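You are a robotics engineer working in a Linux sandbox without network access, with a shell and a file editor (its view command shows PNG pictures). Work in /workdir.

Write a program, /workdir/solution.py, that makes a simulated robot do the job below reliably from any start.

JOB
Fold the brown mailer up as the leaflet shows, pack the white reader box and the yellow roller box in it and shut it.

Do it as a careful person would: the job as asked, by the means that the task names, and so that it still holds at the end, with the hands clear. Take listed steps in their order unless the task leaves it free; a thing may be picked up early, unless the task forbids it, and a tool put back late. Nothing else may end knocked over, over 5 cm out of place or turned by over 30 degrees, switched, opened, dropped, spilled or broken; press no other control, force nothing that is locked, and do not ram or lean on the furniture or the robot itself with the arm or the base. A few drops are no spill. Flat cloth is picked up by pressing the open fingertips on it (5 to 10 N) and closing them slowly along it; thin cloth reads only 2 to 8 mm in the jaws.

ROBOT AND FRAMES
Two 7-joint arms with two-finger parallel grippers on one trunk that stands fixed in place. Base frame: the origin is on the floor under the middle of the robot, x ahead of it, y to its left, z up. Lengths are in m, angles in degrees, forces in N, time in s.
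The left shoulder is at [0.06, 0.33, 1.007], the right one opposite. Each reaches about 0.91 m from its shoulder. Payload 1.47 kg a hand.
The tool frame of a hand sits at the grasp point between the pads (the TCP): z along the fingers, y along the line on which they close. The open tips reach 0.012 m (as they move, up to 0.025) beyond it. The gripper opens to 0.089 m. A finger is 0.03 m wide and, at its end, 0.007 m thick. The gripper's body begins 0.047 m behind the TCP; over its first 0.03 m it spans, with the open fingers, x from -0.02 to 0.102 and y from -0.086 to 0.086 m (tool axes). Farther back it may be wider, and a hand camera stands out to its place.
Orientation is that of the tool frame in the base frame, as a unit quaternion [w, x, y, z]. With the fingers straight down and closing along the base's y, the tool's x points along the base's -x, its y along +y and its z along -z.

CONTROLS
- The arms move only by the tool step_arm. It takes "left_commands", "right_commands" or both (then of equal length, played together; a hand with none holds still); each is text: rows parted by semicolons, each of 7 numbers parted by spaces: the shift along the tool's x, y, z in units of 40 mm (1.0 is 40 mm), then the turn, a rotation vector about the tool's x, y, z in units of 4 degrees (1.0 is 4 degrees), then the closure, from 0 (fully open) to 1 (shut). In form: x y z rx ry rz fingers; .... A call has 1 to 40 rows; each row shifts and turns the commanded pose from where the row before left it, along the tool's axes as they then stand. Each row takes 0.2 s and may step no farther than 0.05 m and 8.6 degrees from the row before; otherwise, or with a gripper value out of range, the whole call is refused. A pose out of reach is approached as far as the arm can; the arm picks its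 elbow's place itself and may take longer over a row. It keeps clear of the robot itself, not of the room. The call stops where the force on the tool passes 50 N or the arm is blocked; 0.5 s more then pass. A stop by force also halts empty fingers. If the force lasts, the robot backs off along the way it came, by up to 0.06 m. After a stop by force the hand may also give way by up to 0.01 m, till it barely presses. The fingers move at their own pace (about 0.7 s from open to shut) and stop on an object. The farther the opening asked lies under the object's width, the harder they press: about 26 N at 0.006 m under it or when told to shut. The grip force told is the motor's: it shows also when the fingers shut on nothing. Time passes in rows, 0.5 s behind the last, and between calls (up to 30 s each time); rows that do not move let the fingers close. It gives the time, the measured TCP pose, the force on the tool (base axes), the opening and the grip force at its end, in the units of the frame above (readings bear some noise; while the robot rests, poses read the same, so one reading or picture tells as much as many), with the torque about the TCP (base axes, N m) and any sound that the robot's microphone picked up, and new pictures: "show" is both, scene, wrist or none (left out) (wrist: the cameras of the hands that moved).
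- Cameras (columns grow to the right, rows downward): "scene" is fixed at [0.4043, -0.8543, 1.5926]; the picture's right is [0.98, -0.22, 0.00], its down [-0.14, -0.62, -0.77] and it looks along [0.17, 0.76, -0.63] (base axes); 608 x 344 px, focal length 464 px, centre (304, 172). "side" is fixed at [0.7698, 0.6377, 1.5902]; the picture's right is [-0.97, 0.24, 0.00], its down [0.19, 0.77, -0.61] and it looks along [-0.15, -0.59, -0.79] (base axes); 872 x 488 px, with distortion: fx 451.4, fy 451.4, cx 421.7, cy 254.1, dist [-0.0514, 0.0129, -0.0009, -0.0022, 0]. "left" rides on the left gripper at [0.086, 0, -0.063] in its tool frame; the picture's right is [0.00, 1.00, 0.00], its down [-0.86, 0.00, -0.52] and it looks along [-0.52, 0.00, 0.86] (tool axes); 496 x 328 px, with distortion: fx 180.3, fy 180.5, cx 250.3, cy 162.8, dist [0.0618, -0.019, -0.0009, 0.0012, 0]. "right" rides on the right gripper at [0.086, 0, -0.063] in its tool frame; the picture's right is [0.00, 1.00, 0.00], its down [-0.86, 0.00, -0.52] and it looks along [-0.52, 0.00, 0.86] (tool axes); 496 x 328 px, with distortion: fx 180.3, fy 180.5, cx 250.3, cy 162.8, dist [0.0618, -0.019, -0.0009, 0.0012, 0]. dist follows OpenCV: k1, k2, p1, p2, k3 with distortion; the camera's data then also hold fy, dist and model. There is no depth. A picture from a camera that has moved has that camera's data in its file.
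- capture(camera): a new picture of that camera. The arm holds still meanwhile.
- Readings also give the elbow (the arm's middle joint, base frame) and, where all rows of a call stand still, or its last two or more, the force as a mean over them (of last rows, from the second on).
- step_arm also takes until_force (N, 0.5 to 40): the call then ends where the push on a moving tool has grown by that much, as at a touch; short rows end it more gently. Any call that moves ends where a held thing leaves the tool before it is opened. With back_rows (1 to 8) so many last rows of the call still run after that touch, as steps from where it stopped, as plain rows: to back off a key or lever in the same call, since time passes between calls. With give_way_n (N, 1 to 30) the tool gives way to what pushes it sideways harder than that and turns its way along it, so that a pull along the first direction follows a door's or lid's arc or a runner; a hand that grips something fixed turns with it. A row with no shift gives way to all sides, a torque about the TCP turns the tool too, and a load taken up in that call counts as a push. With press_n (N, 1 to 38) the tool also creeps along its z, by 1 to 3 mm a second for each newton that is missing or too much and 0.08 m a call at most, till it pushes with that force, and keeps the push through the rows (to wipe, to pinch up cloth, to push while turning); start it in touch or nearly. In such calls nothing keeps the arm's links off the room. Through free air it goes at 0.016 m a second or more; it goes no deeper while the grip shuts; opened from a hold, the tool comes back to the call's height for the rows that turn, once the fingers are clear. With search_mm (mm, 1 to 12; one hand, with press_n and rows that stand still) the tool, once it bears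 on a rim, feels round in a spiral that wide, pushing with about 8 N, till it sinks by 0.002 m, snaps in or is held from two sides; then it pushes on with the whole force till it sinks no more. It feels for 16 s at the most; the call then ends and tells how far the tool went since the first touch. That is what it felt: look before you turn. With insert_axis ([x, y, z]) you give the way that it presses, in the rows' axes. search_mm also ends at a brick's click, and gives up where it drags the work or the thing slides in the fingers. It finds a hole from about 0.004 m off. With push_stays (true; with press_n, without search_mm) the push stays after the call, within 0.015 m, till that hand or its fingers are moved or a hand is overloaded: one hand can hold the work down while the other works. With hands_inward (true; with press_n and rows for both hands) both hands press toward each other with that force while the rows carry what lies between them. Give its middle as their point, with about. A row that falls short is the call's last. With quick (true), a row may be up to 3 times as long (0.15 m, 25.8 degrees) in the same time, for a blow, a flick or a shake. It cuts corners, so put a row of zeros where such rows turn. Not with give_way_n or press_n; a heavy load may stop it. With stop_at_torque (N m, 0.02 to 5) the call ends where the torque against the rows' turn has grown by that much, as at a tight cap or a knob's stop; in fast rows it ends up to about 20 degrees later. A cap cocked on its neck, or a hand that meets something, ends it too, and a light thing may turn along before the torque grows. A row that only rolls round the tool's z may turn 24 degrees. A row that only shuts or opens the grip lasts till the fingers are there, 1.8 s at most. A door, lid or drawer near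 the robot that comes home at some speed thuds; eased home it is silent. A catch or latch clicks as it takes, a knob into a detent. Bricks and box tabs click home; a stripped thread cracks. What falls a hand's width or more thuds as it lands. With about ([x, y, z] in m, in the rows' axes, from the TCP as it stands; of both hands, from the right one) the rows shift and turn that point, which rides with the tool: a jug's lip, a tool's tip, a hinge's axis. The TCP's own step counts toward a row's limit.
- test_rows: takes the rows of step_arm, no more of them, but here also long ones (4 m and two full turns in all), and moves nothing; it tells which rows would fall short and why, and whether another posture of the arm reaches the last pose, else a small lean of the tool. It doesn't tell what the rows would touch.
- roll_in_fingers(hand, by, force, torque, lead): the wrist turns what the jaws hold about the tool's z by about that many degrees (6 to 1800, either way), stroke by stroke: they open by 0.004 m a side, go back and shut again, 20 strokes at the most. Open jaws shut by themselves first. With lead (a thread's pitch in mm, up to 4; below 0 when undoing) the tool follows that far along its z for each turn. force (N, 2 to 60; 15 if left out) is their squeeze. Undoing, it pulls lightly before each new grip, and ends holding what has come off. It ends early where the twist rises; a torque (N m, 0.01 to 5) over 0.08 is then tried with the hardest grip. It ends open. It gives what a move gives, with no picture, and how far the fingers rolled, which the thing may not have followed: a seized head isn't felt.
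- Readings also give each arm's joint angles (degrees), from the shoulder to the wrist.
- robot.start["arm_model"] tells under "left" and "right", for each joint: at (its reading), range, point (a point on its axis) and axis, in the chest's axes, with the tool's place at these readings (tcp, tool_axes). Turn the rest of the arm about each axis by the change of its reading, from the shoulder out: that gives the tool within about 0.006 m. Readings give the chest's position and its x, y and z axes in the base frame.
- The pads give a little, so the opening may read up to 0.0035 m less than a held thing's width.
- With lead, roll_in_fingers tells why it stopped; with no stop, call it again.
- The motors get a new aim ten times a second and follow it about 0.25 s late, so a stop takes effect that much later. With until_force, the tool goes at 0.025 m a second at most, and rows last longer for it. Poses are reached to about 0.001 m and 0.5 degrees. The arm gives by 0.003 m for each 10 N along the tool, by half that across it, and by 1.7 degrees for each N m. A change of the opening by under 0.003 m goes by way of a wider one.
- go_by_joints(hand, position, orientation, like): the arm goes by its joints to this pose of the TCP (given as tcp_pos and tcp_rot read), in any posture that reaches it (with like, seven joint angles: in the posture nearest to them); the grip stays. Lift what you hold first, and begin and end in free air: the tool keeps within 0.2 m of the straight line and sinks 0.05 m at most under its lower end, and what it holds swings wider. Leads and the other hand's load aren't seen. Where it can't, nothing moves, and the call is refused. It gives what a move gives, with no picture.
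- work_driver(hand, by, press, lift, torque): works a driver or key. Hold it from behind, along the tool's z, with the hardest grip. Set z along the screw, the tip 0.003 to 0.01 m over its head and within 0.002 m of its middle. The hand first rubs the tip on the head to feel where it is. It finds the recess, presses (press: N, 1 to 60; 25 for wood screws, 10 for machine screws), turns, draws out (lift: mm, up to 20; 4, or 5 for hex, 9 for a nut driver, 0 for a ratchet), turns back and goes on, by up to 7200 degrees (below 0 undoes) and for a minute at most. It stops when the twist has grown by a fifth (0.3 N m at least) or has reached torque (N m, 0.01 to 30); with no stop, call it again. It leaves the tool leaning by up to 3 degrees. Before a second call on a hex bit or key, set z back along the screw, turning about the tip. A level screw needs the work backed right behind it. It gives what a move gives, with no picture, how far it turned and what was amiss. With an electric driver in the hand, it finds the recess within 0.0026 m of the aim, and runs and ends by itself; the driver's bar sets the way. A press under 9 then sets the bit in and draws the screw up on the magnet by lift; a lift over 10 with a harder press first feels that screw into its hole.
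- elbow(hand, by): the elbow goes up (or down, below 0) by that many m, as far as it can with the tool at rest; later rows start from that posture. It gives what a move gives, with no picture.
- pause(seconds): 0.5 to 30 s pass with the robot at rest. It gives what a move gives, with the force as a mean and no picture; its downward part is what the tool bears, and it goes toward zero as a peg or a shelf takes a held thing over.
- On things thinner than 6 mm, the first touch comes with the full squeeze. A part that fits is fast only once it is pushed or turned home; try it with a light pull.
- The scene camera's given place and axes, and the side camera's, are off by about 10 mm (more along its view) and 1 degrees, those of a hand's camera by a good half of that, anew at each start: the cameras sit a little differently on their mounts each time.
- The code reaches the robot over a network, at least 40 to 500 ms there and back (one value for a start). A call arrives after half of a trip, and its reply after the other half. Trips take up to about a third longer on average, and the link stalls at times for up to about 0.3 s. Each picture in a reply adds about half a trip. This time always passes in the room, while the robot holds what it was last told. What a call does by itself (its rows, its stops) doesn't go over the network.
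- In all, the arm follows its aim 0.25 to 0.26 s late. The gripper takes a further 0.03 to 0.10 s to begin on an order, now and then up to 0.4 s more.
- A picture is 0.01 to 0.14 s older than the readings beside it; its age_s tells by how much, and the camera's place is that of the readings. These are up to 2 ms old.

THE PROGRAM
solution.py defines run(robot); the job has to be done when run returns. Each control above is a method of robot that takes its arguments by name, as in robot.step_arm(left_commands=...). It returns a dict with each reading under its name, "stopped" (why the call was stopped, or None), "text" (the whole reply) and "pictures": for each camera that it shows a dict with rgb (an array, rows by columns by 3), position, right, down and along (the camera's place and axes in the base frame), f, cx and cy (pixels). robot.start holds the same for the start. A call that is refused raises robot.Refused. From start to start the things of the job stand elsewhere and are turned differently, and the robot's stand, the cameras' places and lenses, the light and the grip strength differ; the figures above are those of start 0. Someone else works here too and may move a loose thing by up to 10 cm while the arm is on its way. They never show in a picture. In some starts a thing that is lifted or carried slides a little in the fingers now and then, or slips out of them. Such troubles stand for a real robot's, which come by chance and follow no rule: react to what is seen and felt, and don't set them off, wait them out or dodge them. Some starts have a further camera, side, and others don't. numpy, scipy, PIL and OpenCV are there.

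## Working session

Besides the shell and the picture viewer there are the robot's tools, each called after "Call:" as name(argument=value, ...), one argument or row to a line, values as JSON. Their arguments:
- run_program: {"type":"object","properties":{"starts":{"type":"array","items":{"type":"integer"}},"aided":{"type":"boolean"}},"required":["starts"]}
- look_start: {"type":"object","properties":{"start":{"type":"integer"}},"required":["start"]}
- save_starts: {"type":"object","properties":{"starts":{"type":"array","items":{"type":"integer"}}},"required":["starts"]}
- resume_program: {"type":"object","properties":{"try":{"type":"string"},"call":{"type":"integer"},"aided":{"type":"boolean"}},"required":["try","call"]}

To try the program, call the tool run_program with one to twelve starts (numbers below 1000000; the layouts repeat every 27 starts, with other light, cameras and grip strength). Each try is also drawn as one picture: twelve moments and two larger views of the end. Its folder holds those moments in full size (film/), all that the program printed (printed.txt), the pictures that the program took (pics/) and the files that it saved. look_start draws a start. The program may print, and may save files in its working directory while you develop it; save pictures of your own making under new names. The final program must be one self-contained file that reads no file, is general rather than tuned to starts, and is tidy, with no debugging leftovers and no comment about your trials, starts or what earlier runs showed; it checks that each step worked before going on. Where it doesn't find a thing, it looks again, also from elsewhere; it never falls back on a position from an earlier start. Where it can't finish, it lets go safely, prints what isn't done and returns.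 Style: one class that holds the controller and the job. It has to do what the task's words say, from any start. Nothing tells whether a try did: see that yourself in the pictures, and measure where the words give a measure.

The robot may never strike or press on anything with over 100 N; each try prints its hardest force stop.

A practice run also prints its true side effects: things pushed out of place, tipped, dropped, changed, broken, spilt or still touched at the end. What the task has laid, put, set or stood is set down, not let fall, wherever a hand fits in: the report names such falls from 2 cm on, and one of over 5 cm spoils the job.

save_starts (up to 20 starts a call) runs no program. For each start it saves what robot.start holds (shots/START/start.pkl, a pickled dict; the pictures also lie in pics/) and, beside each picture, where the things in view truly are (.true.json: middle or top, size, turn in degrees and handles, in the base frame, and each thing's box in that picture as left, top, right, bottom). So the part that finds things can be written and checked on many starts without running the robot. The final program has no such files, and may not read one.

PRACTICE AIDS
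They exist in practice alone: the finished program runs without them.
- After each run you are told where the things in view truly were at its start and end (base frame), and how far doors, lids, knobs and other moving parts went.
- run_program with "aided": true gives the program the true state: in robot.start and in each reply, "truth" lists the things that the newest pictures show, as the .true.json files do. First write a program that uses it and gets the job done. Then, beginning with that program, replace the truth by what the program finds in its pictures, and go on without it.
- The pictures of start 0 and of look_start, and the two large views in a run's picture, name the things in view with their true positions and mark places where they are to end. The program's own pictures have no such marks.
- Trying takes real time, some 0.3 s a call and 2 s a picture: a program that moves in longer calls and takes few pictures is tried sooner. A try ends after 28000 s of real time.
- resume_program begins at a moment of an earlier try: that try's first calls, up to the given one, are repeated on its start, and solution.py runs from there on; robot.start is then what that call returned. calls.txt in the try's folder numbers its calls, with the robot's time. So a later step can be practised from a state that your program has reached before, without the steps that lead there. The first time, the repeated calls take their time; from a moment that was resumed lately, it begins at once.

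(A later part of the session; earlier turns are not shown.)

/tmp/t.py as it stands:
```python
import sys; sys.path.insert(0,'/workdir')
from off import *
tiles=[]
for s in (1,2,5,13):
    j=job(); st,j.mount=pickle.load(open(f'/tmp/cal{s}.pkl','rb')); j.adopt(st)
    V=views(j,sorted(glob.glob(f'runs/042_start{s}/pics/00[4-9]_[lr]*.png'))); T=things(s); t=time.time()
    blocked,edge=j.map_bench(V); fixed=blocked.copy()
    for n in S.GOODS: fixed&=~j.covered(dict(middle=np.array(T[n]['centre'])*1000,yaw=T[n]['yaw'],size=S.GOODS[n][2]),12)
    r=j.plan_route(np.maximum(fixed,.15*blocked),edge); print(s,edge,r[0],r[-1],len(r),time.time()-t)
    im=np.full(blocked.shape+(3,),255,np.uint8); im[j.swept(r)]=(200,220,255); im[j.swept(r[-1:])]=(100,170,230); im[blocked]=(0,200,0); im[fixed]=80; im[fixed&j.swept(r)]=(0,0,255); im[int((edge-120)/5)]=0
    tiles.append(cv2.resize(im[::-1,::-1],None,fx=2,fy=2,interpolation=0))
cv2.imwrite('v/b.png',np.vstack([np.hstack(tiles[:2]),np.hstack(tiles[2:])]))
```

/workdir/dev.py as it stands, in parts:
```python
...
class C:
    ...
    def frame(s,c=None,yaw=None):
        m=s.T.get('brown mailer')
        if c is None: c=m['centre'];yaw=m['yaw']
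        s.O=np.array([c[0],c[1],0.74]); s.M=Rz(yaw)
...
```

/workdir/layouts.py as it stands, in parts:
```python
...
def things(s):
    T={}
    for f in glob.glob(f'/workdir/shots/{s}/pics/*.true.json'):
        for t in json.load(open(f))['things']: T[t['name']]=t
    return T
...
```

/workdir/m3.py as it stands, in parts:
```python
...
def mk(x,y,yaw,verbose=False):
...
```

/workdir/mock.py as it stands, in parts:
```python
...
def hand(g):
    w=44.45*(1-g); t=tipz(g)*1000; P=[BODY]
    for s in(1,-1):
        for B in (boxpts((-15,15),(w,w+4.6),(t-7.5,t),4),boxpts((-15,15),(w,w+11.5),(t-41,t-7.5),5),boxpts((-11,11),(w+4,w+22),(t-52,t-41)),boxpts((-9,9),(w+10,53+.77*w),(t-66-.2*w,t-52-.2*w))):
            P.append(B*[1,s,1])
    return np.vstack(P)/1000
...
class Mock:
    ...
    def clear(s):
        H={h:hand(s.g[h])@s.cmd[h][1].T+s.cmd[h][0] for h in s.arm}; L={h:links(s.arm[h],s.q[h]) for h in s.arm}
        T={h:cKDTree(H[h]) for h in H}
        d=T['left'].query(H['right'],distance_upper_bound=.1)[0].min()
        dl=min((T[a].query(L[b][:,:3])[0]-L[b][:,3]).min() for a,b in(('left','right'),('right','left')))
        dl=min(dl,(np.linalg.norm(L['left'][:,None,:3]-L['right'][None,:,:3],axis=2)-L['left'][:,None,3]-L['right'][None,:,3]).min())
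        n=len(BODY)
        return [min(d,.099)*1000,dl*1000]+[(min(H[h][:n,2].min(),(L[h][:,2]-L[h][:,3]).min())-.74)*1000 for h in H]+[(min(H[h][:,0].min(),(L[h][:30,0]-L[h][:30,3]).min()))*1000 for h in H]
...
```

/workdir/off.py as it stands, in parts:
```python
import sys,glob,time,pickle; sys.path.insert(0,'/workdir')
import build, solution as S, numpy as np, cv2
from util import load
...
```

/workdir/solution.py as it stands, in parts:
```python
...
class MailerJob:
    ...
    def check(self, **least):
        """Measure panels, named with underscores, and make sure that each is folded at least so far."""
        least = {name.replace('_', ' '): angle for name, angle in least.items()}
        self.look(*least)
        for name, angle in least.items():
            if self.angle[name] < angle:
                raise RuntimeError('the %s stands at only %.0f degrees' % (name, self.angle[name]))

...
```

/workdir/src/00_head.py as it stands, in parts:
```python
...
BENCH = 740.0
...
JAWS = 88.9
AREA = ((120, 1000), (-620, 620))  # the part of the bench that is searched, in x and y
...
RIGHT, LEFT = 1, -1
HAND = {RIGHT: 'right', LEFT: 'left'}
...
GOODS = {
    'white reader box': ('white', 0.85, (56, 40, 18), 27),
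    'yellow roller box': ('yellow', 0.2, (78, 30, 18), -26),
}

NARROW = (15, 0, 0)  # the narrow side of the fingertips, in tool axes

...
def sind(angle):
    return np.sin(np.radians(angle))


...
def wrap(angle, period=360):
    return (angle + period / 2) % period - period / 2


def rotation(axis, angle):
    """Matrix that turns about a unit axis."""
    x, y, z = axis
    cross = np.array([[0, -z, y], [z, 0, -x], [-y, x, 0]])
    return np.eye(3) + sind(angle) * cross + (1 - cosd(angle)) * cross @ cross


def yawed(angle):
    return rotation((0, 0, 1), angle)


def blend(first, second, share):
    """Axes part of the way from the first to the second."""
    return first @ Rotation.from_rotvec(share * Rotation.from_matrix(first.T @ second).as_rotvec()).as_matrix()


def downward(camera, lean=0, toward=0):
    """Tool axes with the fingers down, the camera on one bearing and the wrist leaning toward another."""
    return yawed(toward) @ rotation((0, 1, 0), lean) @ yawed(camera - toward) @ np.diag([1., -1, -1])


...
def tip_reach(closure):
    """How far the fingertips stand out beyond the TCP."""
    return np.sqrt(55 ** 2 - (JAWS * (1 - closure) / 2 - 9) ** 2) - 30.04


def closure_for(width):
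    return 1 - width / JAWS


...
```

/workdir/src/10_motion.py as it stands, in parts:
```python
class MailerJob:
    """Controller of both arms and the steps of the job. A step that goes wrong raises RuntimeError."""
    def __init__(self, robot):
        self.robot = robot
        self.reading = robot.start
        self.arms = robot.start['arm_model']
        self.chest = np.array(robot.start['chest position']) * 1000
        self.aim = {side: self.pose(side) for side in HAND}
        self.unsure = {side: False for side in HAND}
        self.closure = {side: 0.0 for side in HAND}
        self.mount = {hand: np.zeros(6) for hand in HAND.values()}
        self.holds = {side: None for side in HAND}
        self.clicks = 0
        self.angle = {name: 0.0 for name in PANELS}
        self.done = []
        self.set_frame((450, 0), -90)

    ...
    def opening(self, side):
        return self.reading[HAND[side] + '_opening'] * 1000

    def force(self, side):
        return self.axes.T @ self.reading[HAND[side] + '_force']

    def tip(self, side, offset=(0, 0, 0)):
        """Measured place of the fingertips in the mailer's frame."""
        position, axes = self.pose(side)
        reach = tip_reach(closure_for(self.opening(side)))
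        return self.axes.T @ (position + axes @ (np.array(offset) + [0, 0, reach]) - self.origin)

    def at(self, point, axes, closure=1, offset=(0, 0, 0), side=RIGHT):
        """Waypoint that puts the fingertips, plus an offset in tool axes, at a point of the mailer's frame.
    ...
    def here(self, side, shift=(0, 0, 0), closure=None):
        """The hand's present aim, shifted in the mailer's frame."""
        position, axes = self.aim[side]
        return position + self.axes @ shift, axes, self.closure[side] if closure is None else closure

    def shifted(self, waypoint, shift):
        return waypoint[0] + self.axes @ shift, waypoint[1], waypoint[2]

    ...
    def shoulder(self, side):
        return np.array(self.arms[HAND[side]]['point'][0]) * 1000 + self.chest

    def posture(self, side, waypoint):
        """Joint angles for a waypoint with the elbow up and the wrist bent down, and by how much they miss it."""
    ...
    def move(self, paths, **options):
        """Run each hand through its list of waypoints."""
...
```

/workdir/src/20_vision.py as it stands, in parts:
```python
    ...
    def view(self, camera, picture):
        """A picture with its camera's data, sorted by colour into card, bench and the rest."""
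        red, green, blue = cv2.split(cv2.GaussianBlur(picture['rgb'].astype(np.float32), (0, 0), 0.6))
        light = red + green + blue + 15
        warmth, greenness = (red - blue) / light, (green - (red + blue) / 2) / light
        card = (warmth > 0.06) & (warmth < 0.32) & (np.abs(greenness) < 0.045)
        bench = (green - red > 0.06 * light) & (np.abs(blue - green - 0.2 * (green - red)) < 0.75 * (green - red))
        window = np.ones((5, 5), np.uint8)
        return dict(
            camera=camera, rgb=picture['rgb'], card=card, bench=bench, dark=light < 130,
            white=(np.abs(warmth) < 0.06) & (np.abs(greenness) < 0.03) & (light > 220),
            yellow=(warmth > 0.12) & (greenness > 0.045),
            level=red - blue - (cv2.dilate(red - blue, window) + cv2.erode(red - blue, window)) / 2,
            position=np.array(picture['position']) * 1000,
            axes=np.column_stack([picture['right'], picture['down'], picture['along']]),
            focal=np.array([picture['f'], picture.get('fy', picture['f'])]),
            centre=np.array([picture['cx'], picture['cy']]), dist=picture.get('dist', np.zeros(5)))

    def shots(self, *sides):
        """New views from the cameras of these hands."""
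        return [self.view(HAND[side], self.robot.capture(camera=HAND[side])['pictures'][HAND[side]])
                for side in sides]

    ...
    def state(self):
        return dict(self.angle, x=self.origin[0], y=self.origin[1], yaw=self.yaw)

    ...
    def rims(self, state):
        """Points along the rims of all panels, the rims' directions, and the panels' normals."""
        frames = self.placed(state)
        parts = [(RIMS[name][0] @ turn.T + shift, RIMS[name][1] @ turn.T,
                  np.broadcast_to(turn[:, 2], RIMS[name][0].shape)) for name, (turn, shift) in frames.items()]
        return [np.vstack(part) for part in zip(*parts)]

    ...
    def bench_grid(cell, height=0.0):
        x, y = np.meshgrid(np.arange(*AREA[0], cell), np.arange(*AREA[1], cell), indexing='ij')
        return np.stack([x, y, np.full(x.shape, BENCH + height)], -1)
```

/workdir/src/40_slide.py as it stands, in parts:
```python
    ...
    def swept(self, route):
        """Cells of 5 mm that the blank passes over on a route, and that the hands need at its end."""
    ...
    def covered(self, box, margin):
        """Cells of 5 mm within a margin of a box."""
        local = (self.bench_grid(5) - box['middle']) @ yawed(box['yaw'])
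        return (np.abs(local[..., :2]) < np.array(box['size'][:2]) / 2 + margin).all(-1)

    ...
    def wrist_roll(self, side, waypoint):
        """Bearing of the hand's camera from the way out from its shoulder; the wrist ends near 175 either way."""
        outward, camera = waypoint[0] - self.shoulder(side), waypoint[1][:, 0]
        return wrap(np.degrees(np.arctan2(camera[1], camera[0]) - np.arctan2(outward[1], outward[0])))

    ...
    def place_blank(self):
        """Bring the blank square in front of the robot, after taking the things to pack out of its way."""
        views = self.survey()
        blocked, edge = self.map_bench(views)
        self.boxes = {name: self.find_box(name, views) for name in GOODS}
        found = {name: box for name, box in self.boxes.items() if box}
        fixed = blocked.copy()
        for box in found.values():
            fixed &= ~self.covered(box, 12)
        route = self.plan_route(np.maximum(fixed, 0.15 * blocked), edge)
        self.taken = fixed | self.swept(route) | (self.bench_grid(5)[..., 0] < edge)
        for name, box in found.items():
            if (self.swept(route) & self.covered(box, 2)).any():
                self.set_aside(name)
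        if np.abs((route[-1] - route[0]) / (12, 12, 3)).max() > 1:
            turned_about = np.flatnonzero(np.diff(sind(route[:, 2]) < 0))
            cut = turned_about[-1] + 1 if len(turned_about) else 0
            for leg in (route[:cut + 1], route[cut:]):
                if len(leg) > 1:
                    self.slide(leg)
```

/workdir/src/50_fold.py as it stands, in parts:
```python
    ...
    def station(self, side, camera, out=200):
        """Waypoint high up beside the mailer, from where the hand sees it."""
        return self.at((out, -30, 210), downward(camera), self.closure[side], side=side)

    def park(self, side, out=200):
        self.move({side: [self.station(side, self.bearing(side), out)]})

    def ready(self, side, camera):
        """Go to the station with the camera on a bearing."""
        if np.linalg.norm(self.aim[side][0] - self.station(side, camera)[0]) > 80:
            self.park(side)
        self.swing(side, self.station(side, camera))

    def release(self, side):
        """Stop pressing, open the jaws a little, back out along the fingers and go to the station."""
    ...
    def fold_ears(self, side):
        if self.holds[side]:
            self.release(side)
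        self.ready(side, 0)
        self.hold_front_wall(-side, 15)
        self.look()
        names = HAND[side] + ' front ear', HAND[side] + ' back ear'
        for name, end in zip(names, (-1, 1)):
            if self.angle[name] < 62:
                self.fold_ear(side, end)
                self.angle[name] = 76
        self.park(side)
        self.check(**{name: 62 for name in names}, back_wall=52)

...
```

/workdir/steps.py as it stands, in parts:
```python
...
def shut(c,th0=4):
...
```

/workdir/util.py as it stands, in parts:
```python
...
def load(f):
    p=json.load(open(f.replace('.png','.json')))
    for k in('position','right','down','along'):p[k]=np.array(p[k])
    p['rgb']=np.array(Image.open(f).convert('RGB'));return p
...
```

View /workdir/v/b.png

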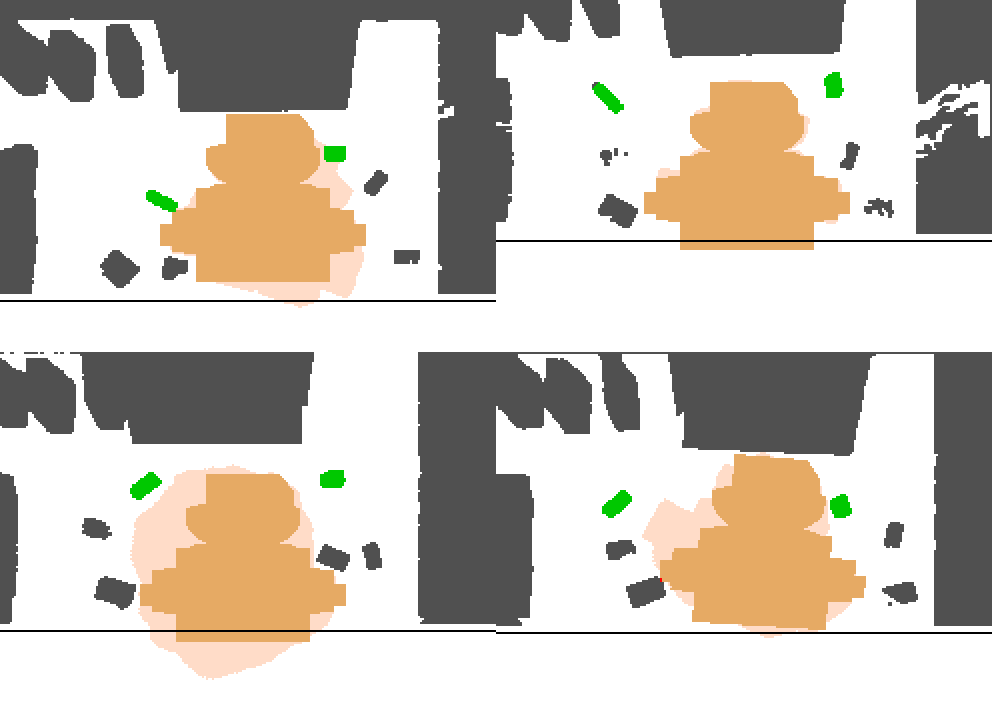

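```bash
cd /workdir && python - <<'E'
p='src/20_vision.py'; s=open(p).read()
s=s.replace('''        bench = (green - red > 0.06 * light) & (np.abs(blue - green - 0.2 * (green - red)) < 0.75 * (green - red))
''','''        hue = (blue - green) / np.maximum(green - red, 1)
        bench = (green - red > 0.06 * light) & (np.abs(hue - 0.2) < 0.7) & (light > 100)
        bench &= np.abs(hue - np.median(np.r_[hue[bench], 0.2])) < 0.12 + 0.03 * light / np.maximum(green - red, 1)
''')
open(p,'w').write(s)
p='src/00_head.py'; s=open(p).read()
s=s.replace('''NARROW = ''','''# Ways to take a box, the best first: the wrist's lean toward the camera, its tilt across, and the jaws' skew.
# Only a hand that leans toward its camera fits under the raised lid.
GRASPS = ([(lean, tilt, skew) for skew in (0, 15, -15) for tilt in (0, 12, -12) for lean in (12, 20)]
          + [(lean, tilt, 0) for tilt in (0, 12, -12) for lean in (0, -15, -30)])

# Spheres that enclose a hand behind its fingers: middle in tool axes, and radius.
HAND_SPHERES = np.array([[90, 0, -78, 28], [0, 0, -100, 60], [0, 52, -50, 22], [0, -52, -50, 22], [0, 0, -200, 48]])
NARROW = ''')
open(p,'w').write(s)
p='src/40_slide.py'; s=open(p).read()
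s=s.replace('''        self.taken = fixed | self.swept(route) | (self.bench_grid(5)[..., 0] < edge)
        for name, box in found.items():
            if (self.swept(route) & self.covered(box, 2)).any():
                self.set_aside(name)
''','''        self.blocked, self.reserved = fixed, self.swept(route) | (self.bench_grid(5)[..., 0] < edge)
        for name, box in found.items():
            if (self.reserved & self.covered(box, 2)).any():
                self.set_aside(name, *self.pick_up(name))
''')
open(p,'w').write(s)
p='src/10_motion.py'; s=open(p).read()
s=s.replace("        self.done = []\n","        self.boxes = {name: None for name in GOODS}\n        self.blocked = self.reserved = np.zeros(self.bench_grid(5).shape[:2], bool)\n")
open(p,'w').write(s)
E
cat > src/60_pack.py <<'E'

    # ---------------------------------------------------------------- packing

    @staticmethod
    def over_bench(point, camera, rise, width, lean, tilt=0):
        """Waypoint with the lowest corner of the open fingertips just over a point of the bench, plus a rise.

        The point and the camera's bearing are in the robot's frame."""
        axes = yawed(camera) @ rotation((1, 0, 0), tilt) @ downward(0, lean, 0)
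        height = max(2.5 + 15 * sind(abs(lean)) + (width / 2 + 4.6) * sind(abs(tilt)), 6.5) + rise
        closure = closure_for(width)
        return np.array([point[0], point[1], BENCH + height]) - axes[:, 2] * tip_reach(closure), axes, closure

    def clearance(self, waypoint):
        """How far a hand stays from the mailer and from other things, which are taken to be as tall as they are wide."""
        middles = waypoint[0] + HAND_SPHERES[:, :3] @ waypoint[1].T
        to_card = np.linalg.norm(middles[:, None] - self.rims(self.state())[0], axis=2).min(1)
        heights = 6 * ndimage.distance_transform_edt(self.blocked) + 20 * self.blocked
        cells = (middles[:, :2] - (AREA[0][0], AREA[1][0])) / 5
        over = middles[:, 2] - BENCH - ndimage.map_coordinates(heights, cells.T, order=1, mode='nearest')
        return (np.minimum(to_card, over) - HAND_SPHERES[:, 3]).min()

    def choose_grasp(self, box):
        """Hand, camera bearing, lean and tilt with which a box can be gripped across its width."""
        nearer = RIGHT if box['middle'][1] < self.origin[1] else LEFT
        for side in (nearer, -nearer):
            for lean, tilt, skew in GRASPS:
                for camera in sorted((box['yaw'] + skew, box['yaw'] + skew + 180), key=cosd):
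                    low, high = (self.over_bench(box['middle'], camera, rise, 50, lean, tilt) for rise in (0, 90))
                    if abs(self.wrist_roll(side, low)) < 168 and self.clearance(low) > 3 and all(
                            self.posture(side, (position + (position - self.shoulder(side)) / 60, axes))[1] < 1
                            for position, axes, _ in (low, high)):
                        return side, camera, lean, tilt
        raise RuntimeError('the box is out of reach')

    def swivel(self, side, start, end):
        """Waypoints from one to another, with the wrist rolling the way that its range allows."""
        bearings = [np.degrees(np.arctan2(axes[1, 0], axes[0, 0])) for _, axes, _ in (start, end)]
        roll = self.wrist_roll(side, end) - self.wrist_roll(side, start)
        turn = roll + wrap(bearings[1] - bearings[0] - roll)
        return [(start[0] + (end[0] - start[0]) * share,
                 yawed(turn * share) @ blend(start[1], yawed(-turn) @ end[1], share), end[2])
                for share in np.linspace(0, 1, 2 + int(abs(turn) // 34))[1:]]

    def search_box(self, name):
        """Look for a box in the mailer and on both sides of it."""
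        for side in HAND:
            self.ready(side, 0)
        for stations in (((110, -40, 0), (240, 120, 90)), ((350, -60, 0), (350, 150, 60))):
            views = []
            for u, v, camera in stations:
                self.move({side: [self.at((u, v, 270), downward(camera), side=side)] for side in HAND})
                views += self.shots(RIGHT, LEFT)
            self.boxes[name] = self.find_box(name, views)
            if self.boxes[name]:
                break
        for side in HAND:
            self.park(side, 260)
        if not self.boxes[name]:
            raise RuntimeError('the %s is not in sight' % name)

    def pick_up(self, name):
        """Look at a box from above, grip it and lift it. Gives the hand and its lean."""
        for _ in range(4):
            if not self.boxes[name]:
                self.search_box(name)
            expected = self.boxes[name]
            side, camera, lean, tilt = self.choose_grasp(expected)
            self.park(-side, 260)
            self.park(side, 280)
            above = self.over_bench(expected['middle'], camera, 90, JAWS, lean, tilt)
            self.move({side: self.swivel(side, self.here(side), self.shifted(above, (0, 0, 70))) + [above]})
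            box = self.boxes[name] = self.find_box(name, self.shots(side))
            if box and np.linalg.norm(box['middle'] - expected['middle']) < 20 > abs(wrap(box['yaw'] - expected['yaw'], 180)):
                camera += wrap(box['yaw'] - expected['yaw'], 180)
                width = box['size'][1]

                def around(rise, gap):
                    return self.over_bench(box['middle'], camera, rise, width + gap, lean, tilt)

                self.move({side: [around(rise, 18) for rise in (60, 40, box['size'][2] + 4)]})
                self.move({side: [around(0, 18)]}, until_force=8)
                if not self.reading['stopped']:
                    self.move({side: [around(0, gap) for gap in (8, 2, -8, -8)]})
                    self.move({side: [self.here(side, (0, 0, rise)) for rise in (5, 20, 42)]})
                    if abs(self.opening(side) - width) < 5:
                        return side, lean
                self.boxes[name] = None
                self.move({side: [self.here(side, closure=closure_for(width + 18))] * 2})
            self.move({side: [self.here(side, (0, 0, 110))]})
        raise RuntimeError('the %s could not be picked up' % name)

    def carry(self, name, side, path):
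        """Take the held box along waypoints, and make sure that it is still held."""
        self.move({side: [(position, axes, self.closure[side]) for position, axes, _ in path]})
        if abs(self.opening(side) - self.boxes[name]['size'][1]) > 4:
            self.boxes[name] = None
            raise RuntimeError('the %s has slipped from the fingers' % name)

    def set_down(self, name, side, point, camera, lean):
        """Lower the held box till it stands, let go of it and lift the hand."""
        width = self.boxes[name]['size'][1]
        self.carry(name, side, [self.over_bench(point, camera, rise, width, lean) for rise in (45, 25, 14)])
        self.move({side: [self.over_bench(point, camera, -2, width, lean)[:2] + (self.closure[side],)]}, until_force=4)
        self.move({side: [self.here(side, (0, 0, rise), closure_for(width + 10)) for rise in (0, 0, 1, 25, 60, 110)]})
        self.boxes[name] = dict(self.boxes[name], middle=np.array([*point[:2], BENCH + 9]), yaw=camera)

    def set_aside(self, name, side, lean):
        """Put the held box on the nearest free spot that its hand reaches well."""
        grid, taken = self.bench_grid(5), self.blocked | self.reserved
        for other, box in self.boxes.items():
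            if box and other != name:
                taken = taken | self.covered(box, 5)
        room = 5 * ndimage.distance_transform_edt(~taken)
        reach = np.linalg.norm((grid - self.shoulder(side))[..., :2], axis=-1)
        cost = (np.linalg.norm(grid - self.boxes[name]['middle'], axis=-1) + 30 * np.maximum(58 - room, 0)
                + 5 * np.maximum(np.abs(reach - 490) - 150, 0))
        spot = grid[np.unravel_index(cost.argmin(), cost.shape)]
        outward = spot - self.shoulder(side)
        camera = np.degrees(np.arctan2(outward[1], outward[0])) + np.clip(self.wrist_roll(side, self.here(side)), -150, 150)
        self.carry(name, side, self.swivel(side, self.here(side), self.over_bench(spot, camera, 45, 40, lean)))
        self.set_down(name, side, spot, camera, lean)

    def packed(self, name):
        box = self.boxes[name]
        return box is not None and (np.abs(self.axes.T @ (box['middle'] - self.origin))[:2] < (80, 45)).all()

    def pack(self, name):
        """Fetch a box, carry it round the raised lid and set it down in the mailer."""
        if not self.boxes[name]:
            self.search_box(name)
        if self.packed(name):
            return
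        side, lean = self.pick_up(name)
        if lean < 10:
            self.set_aside(name, side, lean)
            side, lean = self.pick_up(name)
        camera, u = self.yaw - 90, GOODS[name][3]

        def over(point, rise, turn=0):
            return self.over_bench(self.origin + self.axes @ (*point, 0), camera - side * turn, rise, 40, lean)

        start_u, start_v, _ = self.tip(side)
        path = [self.here(side, (np.sign(start_u) * max(270 - abs(start_u), 0) if start_v > 0 else 0, 0, 0))]
        path += self.swivel(side, path[0], over((np.sign(start_u) * 250, -40), 50, 35))
        self.carry(name, side, path + [over((np.sign(start_u) * 170, -20), 85, 20), over((u, -10), 85)])
        self.look()
        self.set_down(name, side, self.origin + self.axes @ (u, 3, 0), camera, lean)
        self.move({side: [self.at((u, 20, 190), downward(-90, 8, -90), 0)]})
        self.boxes[name] = self.find_box(name, self.shots(side))
        self.move({side: [self.station(side, -120, 260)]})
        if not self.packed(name):
            raise RuntimeError('the %s is not to be seen in the mailer' % name)
E
cat > src/90_run.py <<'E'

    # ---------------------------------------------------------------- the job

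    def stages(self):
        return [
            ('place the blank', self.place_blank),
            ('fold up the front wall', self.fold_front_wall),
            ('fold up the back wall', self.fold_back_wall),
            ('fold in the right ears', self.fold_ears, RIGHT),
            ('fold in the left ears', self.fold_ears, LEFT),
            ('raise the left side flap', self.raise_side, LEFT),
            ('raise the right side flap', self.raise_side, RIGHT),
            ('stand the walls upright', self.square_walls),
            ('roll in the right wall', self.roll_right_side),
            ('roll in the left wall', self.roll_left_side),
            *(('pack the ' + name, self.pack, name) for name in GOODS),
            ('fold the tuck flap', self.fold_tuck_flap),
            ('fold the right wing', self.fold_wing, RIGHT),
            ('fold the left wing', self.fold_wing, LEFT),
            ('shut the lid', self.shut_lid),
        ]

    def let_go(self):
        """Take both hands off the work and up to their stations."""
        for side in sorted(HAND, key=lambda side: self.holds[side] is not None):
            try:
                self.release(side)
            except (RuntimeError, self.robot.Refused) as trouble:
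                print('While letting go:', trouble)

    def attempt(self, what, stage, *arguments):
        """Carry out a stage; after a mishap let go and begin it again. Tells whether it has worked."""
        for _ in range(3):
            try:
                stage(*arguments)
                return True
            except (RuntimeError, self.robot.Refused) as trouble:
                print('Trying to %s: %s' % (what, trouble))
                self.let_go()
        return False

    def run(self):
        stages = self.stages()
        for index, stage in enumerate(stages):
            if not self.attempt(*stage):
                print('Not done:', ', '.join(stage[0] for stage in stages[index:]))
                return
        print('The mailer is folded, packed and shut.')


def run(robot):
    MailerJob(robot).run()
E
cat > dev_tail.py <<'E'


# ---- development harness
import pickle, json, os, sys, time
np.set_printoptions(suppress=True, precision=1, linewidth=200)
class Quit(BaseException): pass
class Spy:
    def __init__(s, r): s.r = r; s.Refused = r.Refused; s.start = r.start; s.T = {}; s.new = {}
    def __getattr__(s, n):
        def f(**k):
            rep = getattr(s.r, n)(**k); t = rep.get('truth')
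            if t is not None:
                for x in (t['things'] if isinstance(t, dict) else t): s.T[x['name']] = s.new[x['name']] = x
            return rep
        return f
LOG = open('log.txt', 'w')
def log(*a): print(*a, file=LOG, flush=True)
def short(n): return ''.join(w[0] for w in n.split()) if ' ' in n else n
class Dev(MailerJob):
    def where(s):
        f = sys._getframe(2)
        while f.f_code.co_name in ('move', 'push', 'press', 'settle', 'park', 'ready', 'check', 'carry', 'note', 'swing'): f = f.f_back
        return '%s:%d' % (f.f_code.co_name, f.f_lineno)
    def true(s): return {n[13:]: x['now'] for n, x in s.robot.new.items() if 'now' in x and n.startswith('brown mailer')}
    def note(s, r):
        super().note(r); w = s.where()
        ex = [l[:170] for l in r['text'].split('\n') if 'reach' in l or l.startswith('heard') or 'stopped' in l]
        log('%6.1f' % r['clock'], w, *[f'{HAND[h][0].upper()} {s.tip(h)} {s.opening(h):.0f} F{s.force(h)}' for h in HAND],
            ' '.join('%s%.0f' % (short(n), a) for n, a in s.true().items() if abs(a) > .5), *['\n   !! ' + e for e in ex])
        s.robot.new.clear()
    def fit(s, *a, **k):
        r = super().fit(*a, **k); s.q = r[1]; s.doubt = r[2]; return r
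    def look(s, *f):
        w = s.where(); s.robot.new.clear(); before = s.state()
        try: return super().look(*f)
        finally:
            m = s.robot.new.get('brown mailer'); T = s.true()
            e = 'no truth (%.1f %.1f %.1f)' % (*s.origin[:2], s.yaw) if m is None else 'err %s %.1f at %.0f %.0f %.1f tilt %s' % ((s.axes.T @ (s.origin - np.array(m['centre']) * 1000))[:2], wrap(s.yaw - m['yaw']), *s.origin[:2], s.yaw, m['tilt'])
            log('  LOOK', w, 'q%.2f' % s.q, e, ' '.join('%s%s%.0f/%s' % ('*' * (n in f), short(n), a, '%.0f' % T[n] if n in T else '') for n, a in s.angle.items() if n in f or (abs(a - T[n]) > 2 if n in T else False)))
            pickle.dump((before, s.state(), T, m, f, s.mount, s.reading['clock']), open('look_%05.1f.pkl' % s.reading['clock'], 'wb'))
    def find_box(s, n, v):
        b = super().find_box(n, v); t = s.robot.T.get(n, {}); log('  BOX', n, b, t.get('centre'), t.get('yaw')); return b
    def choose_grasp(s, b):
        r = super().choose_grasp(b); log('  GRASP', r); return r
    def plan_route(s, b, e):
        r = super().plan_route(b, e); log('  ROUTE', e, r[0], r[-1], len(r)); pickle.dump((b, e, r, s.state(), s.mount), open('route.pkl', 'wb')); return r
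    def attempt(s, what, *a):
        i = [x[0] for x in s.stages()].index(what)
        if i < s.first: return True
        if i > LAST: raise Quit
        log('== STAGE', i, what, s.reading['clock'])
        pickle.dump({k: v for k, v in s.__dict__.items() if k not in ('robot', 'reading')} | dict(first=i), open('stage%d.pkl' % i, 'wb'))
        return super().attempt(what, *a)
    def let_go(s):
        log('== TROUBLE', repr(sys.exc_info()[1])); s.troubles += 1
        if s.troubles > TROUBLES: raise Quit
        super().let_go()
def run(robot):
    spy = Spy(robot)
    if RESUME:
        j = Dev.__new__(Dev); j.__dict__.update(pickle.load(open(RESUME, 'rb'))); j.robot = spy; j.reading = robot.start
    else:
        j = Dev(spy); j.first = 0
    j.troubles = 0
    try: j.run()
    except Quit: print('quit at', j.reading['clock'])
E
cat > build.py <<'E'
import glob,sys
def build(extra=''):
    open('/workdir/solution.py','w').write(''.join(open(f).read() for f in sorted(glob.glob('/workdir/src/*.py')))+extra)
if __name__=='__main__':
    a=sys.argv[1:]   # LAST TROUBLES [RESUME]
    build(open('/workdir/dev_tail.py').read()+'LAST=%s;TROUBLES=%s;RESUME=%r\n'%(a[0],a[1],a[2] if len(a)>2 else None) if a else '')
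E
sed -i 's/^import build, solution as S, numpy as np, cv2/import types,numpy as np, cv2\nS=types.ModuleType("S"); exec(compile("".join(open(f).read() for f in sorted(glob.glob("\/workdir\/src\/*.py"))),"solution.py","exec"),S.__dict__)/' off.py
python - <<'E'
p='/workdir/src/50_fold.py'; s=open(p).read()
s=s.replace('''        """Waypoint high up beside the mailer, from where the hand sees it."""
''','''        """Waypoint high up beside the mailer, from where the hand sees it. The camera cannot face its own shoulder."""
        if -125 < camera < -20:
            camera = -125 if camera < -65 else -20
''')
s=s.replace("self.check(**{name: 62 for name in names}, back_wall=52)","self.check(**{name: 62 for name in names}, back_wall=52)")
open(p,'w').write(s)
E
python /tmp/t.py; cat > /tmp/t2.py <<'E'
import sys; sys.path.insert(0,'/workdir')
from m3 import *
for s in range(27):
    j,r=mk(450,0,-90); T=things(s); o=[]
    j.angle.update({n:90 for n in S.PANELS if 'wall' in n or 'ear' in n}); j.angle['lid']=3
    for n in S.GOODS:
        b=j.boxes[n]=dict(middle=np.array(T[n]['centre'])*1000,yaw=T[n]['yaw']%180,size=S.GOODS[n][2])
        j.find_box=lambda n,v:j.boxes[n]; j.shots=lambda *a:0; j.opening=lambda s:b['size'][1]
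        r.log.clear()
        try:
            g=j.choose_grasp(b); j.pack(n)
            e=max(r.log,key=lambda l:l[2]); c=min(r.log,key=lambda l:min(l[1][:2]))
            o.append((g[0],int(S.wrap(g[1])),*g[2:],'IK%.0f@%s'%(e[2]*1000,e[0]) if e[2]>.001 else '','C%.0f@%s'%(min(c[1][:2]),c[0]) if min(c[1][:2])<10 else ''))
        except RuntimeError as e: o.append(str(e))
    print(s,o)
E
python /tmp/t2.py
```

```text
1 245.0 [ 382.79  -58.66 -111.36] [420.   -40.05 -90.  ] 16 2.0307247638702393
2 395.0 [508.71 -12.9  -92.93] [500.   -10.   -90.02] 7 1.5640771389007568
5 300.0 [505.41  69.63 131.73] [460.    70.   265.98] 60 1.7232120037078857
13 295.0 [ 468.66   30.95 -120.77] [440.   -50.   -94.02] 23 1.588386058807373
0 [(1, -141, 12, 0, '', ''), (-1, -85, 12, 12, '', '')]
1 [(1, -92, 12, 0, '', ''), (-1, 64, 12, 0, '', '')]
2 [(1, -153, 12, 0, '', ''), (-1, -137, 12, 0, '', '')]
3 [(1, 163, 12, 0, '', ''), (-1, 133, 12, 0, '', '')]
4 [(1, -118, 12, 0, '', ''), (-1, 137, 12, 0, '', '')]
5 [(1, 97, 12, 0, '', ''), (-1, 127, 12, 0, '', '')]
6 [(1, 162, 12, 0, '', ''), (-1, 123, 12, 0, '', '')]
7 [(1, -125, 12, 0, '', ''), (-1, 117, 12, 0, '', '')]
8 [(1, -151, 12, 0, '', ''), (-1, 117, 12, 0, '', '')]
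9 [(1, 10, 12, 0, '', ''), (-1, -105, 12, 0, '', '')]
10 [(1, 122, 12, 0, '', ''), (-1, 0, 12, 0, '', '')]
11 [(1, 150, 12, 0, '', ''), (-1, -122, 12, 0, '', '')]
12 [(1, 161, 12, 0, '', ''), (-1, -92, 12, 0, '', '')]
13 [(1, 18, 12, 0, '', ''), (-1, 131, 12, 0, '', '')]
14 [(1, -141, 12, 0, '', ''), (-1, -120, 12, 0, '', '')]
15 [(1, -2, 12, 0, '', ''), (-1, -111, 12, 0, '', '')]
16 [(1, -155, 12, 0, '', ''), (-1, -100, 12, 0, '', '')]
17 [(1, 151, 12, 0, '', ''), (-1, 156, 20, 0, '', '')]
18 [(1, -103, 12, 0, '', ''), (-1, -169, 12, 0, '', '')]
19 [(1, 121, 12, 0, '', ''), (-1, -109, 20, 0, '', '')]
20 [(1, -154, 12, 0, '', ''), (-1, 6, 12, 0, '', '')]
21 [(1, 156, 12, 0, '', ''), (-1, 141, 12, 0, '', '')]
22 [(1, -125, 12, 0, '', ''), (-1, 8, 12, 0, '', '')]
23 [(1, -104, 12, 0, '', ''), (-1, -177, 12, 0, '', '')]
24 [(1, 5, 12, 0, '', ''), (-1, -141, 12, 0, '', '')]
25 [(1, 149, 12, 0, '', ''), (-1, 108, 12, 0, '', '')]
26 [(1, -141, 12, 0, '', ''), (-1, -91, 12, 12, '', '')]
```

View /workdir/v/b.png

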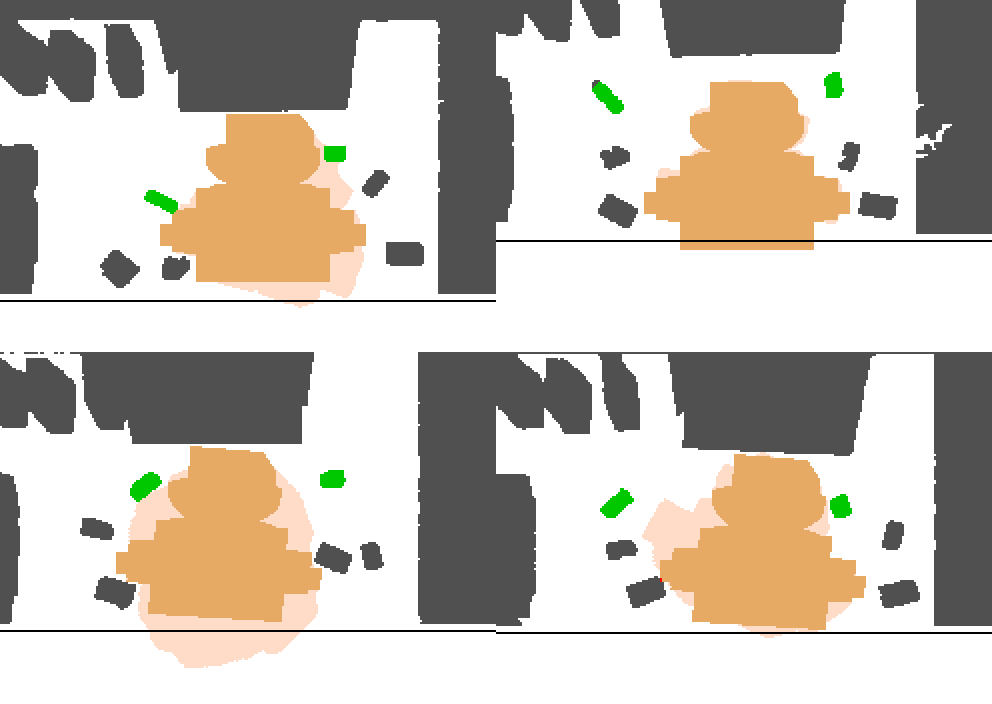

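```bash
cd /workdir
python build.py 99 1
```

```text
(no output)
```

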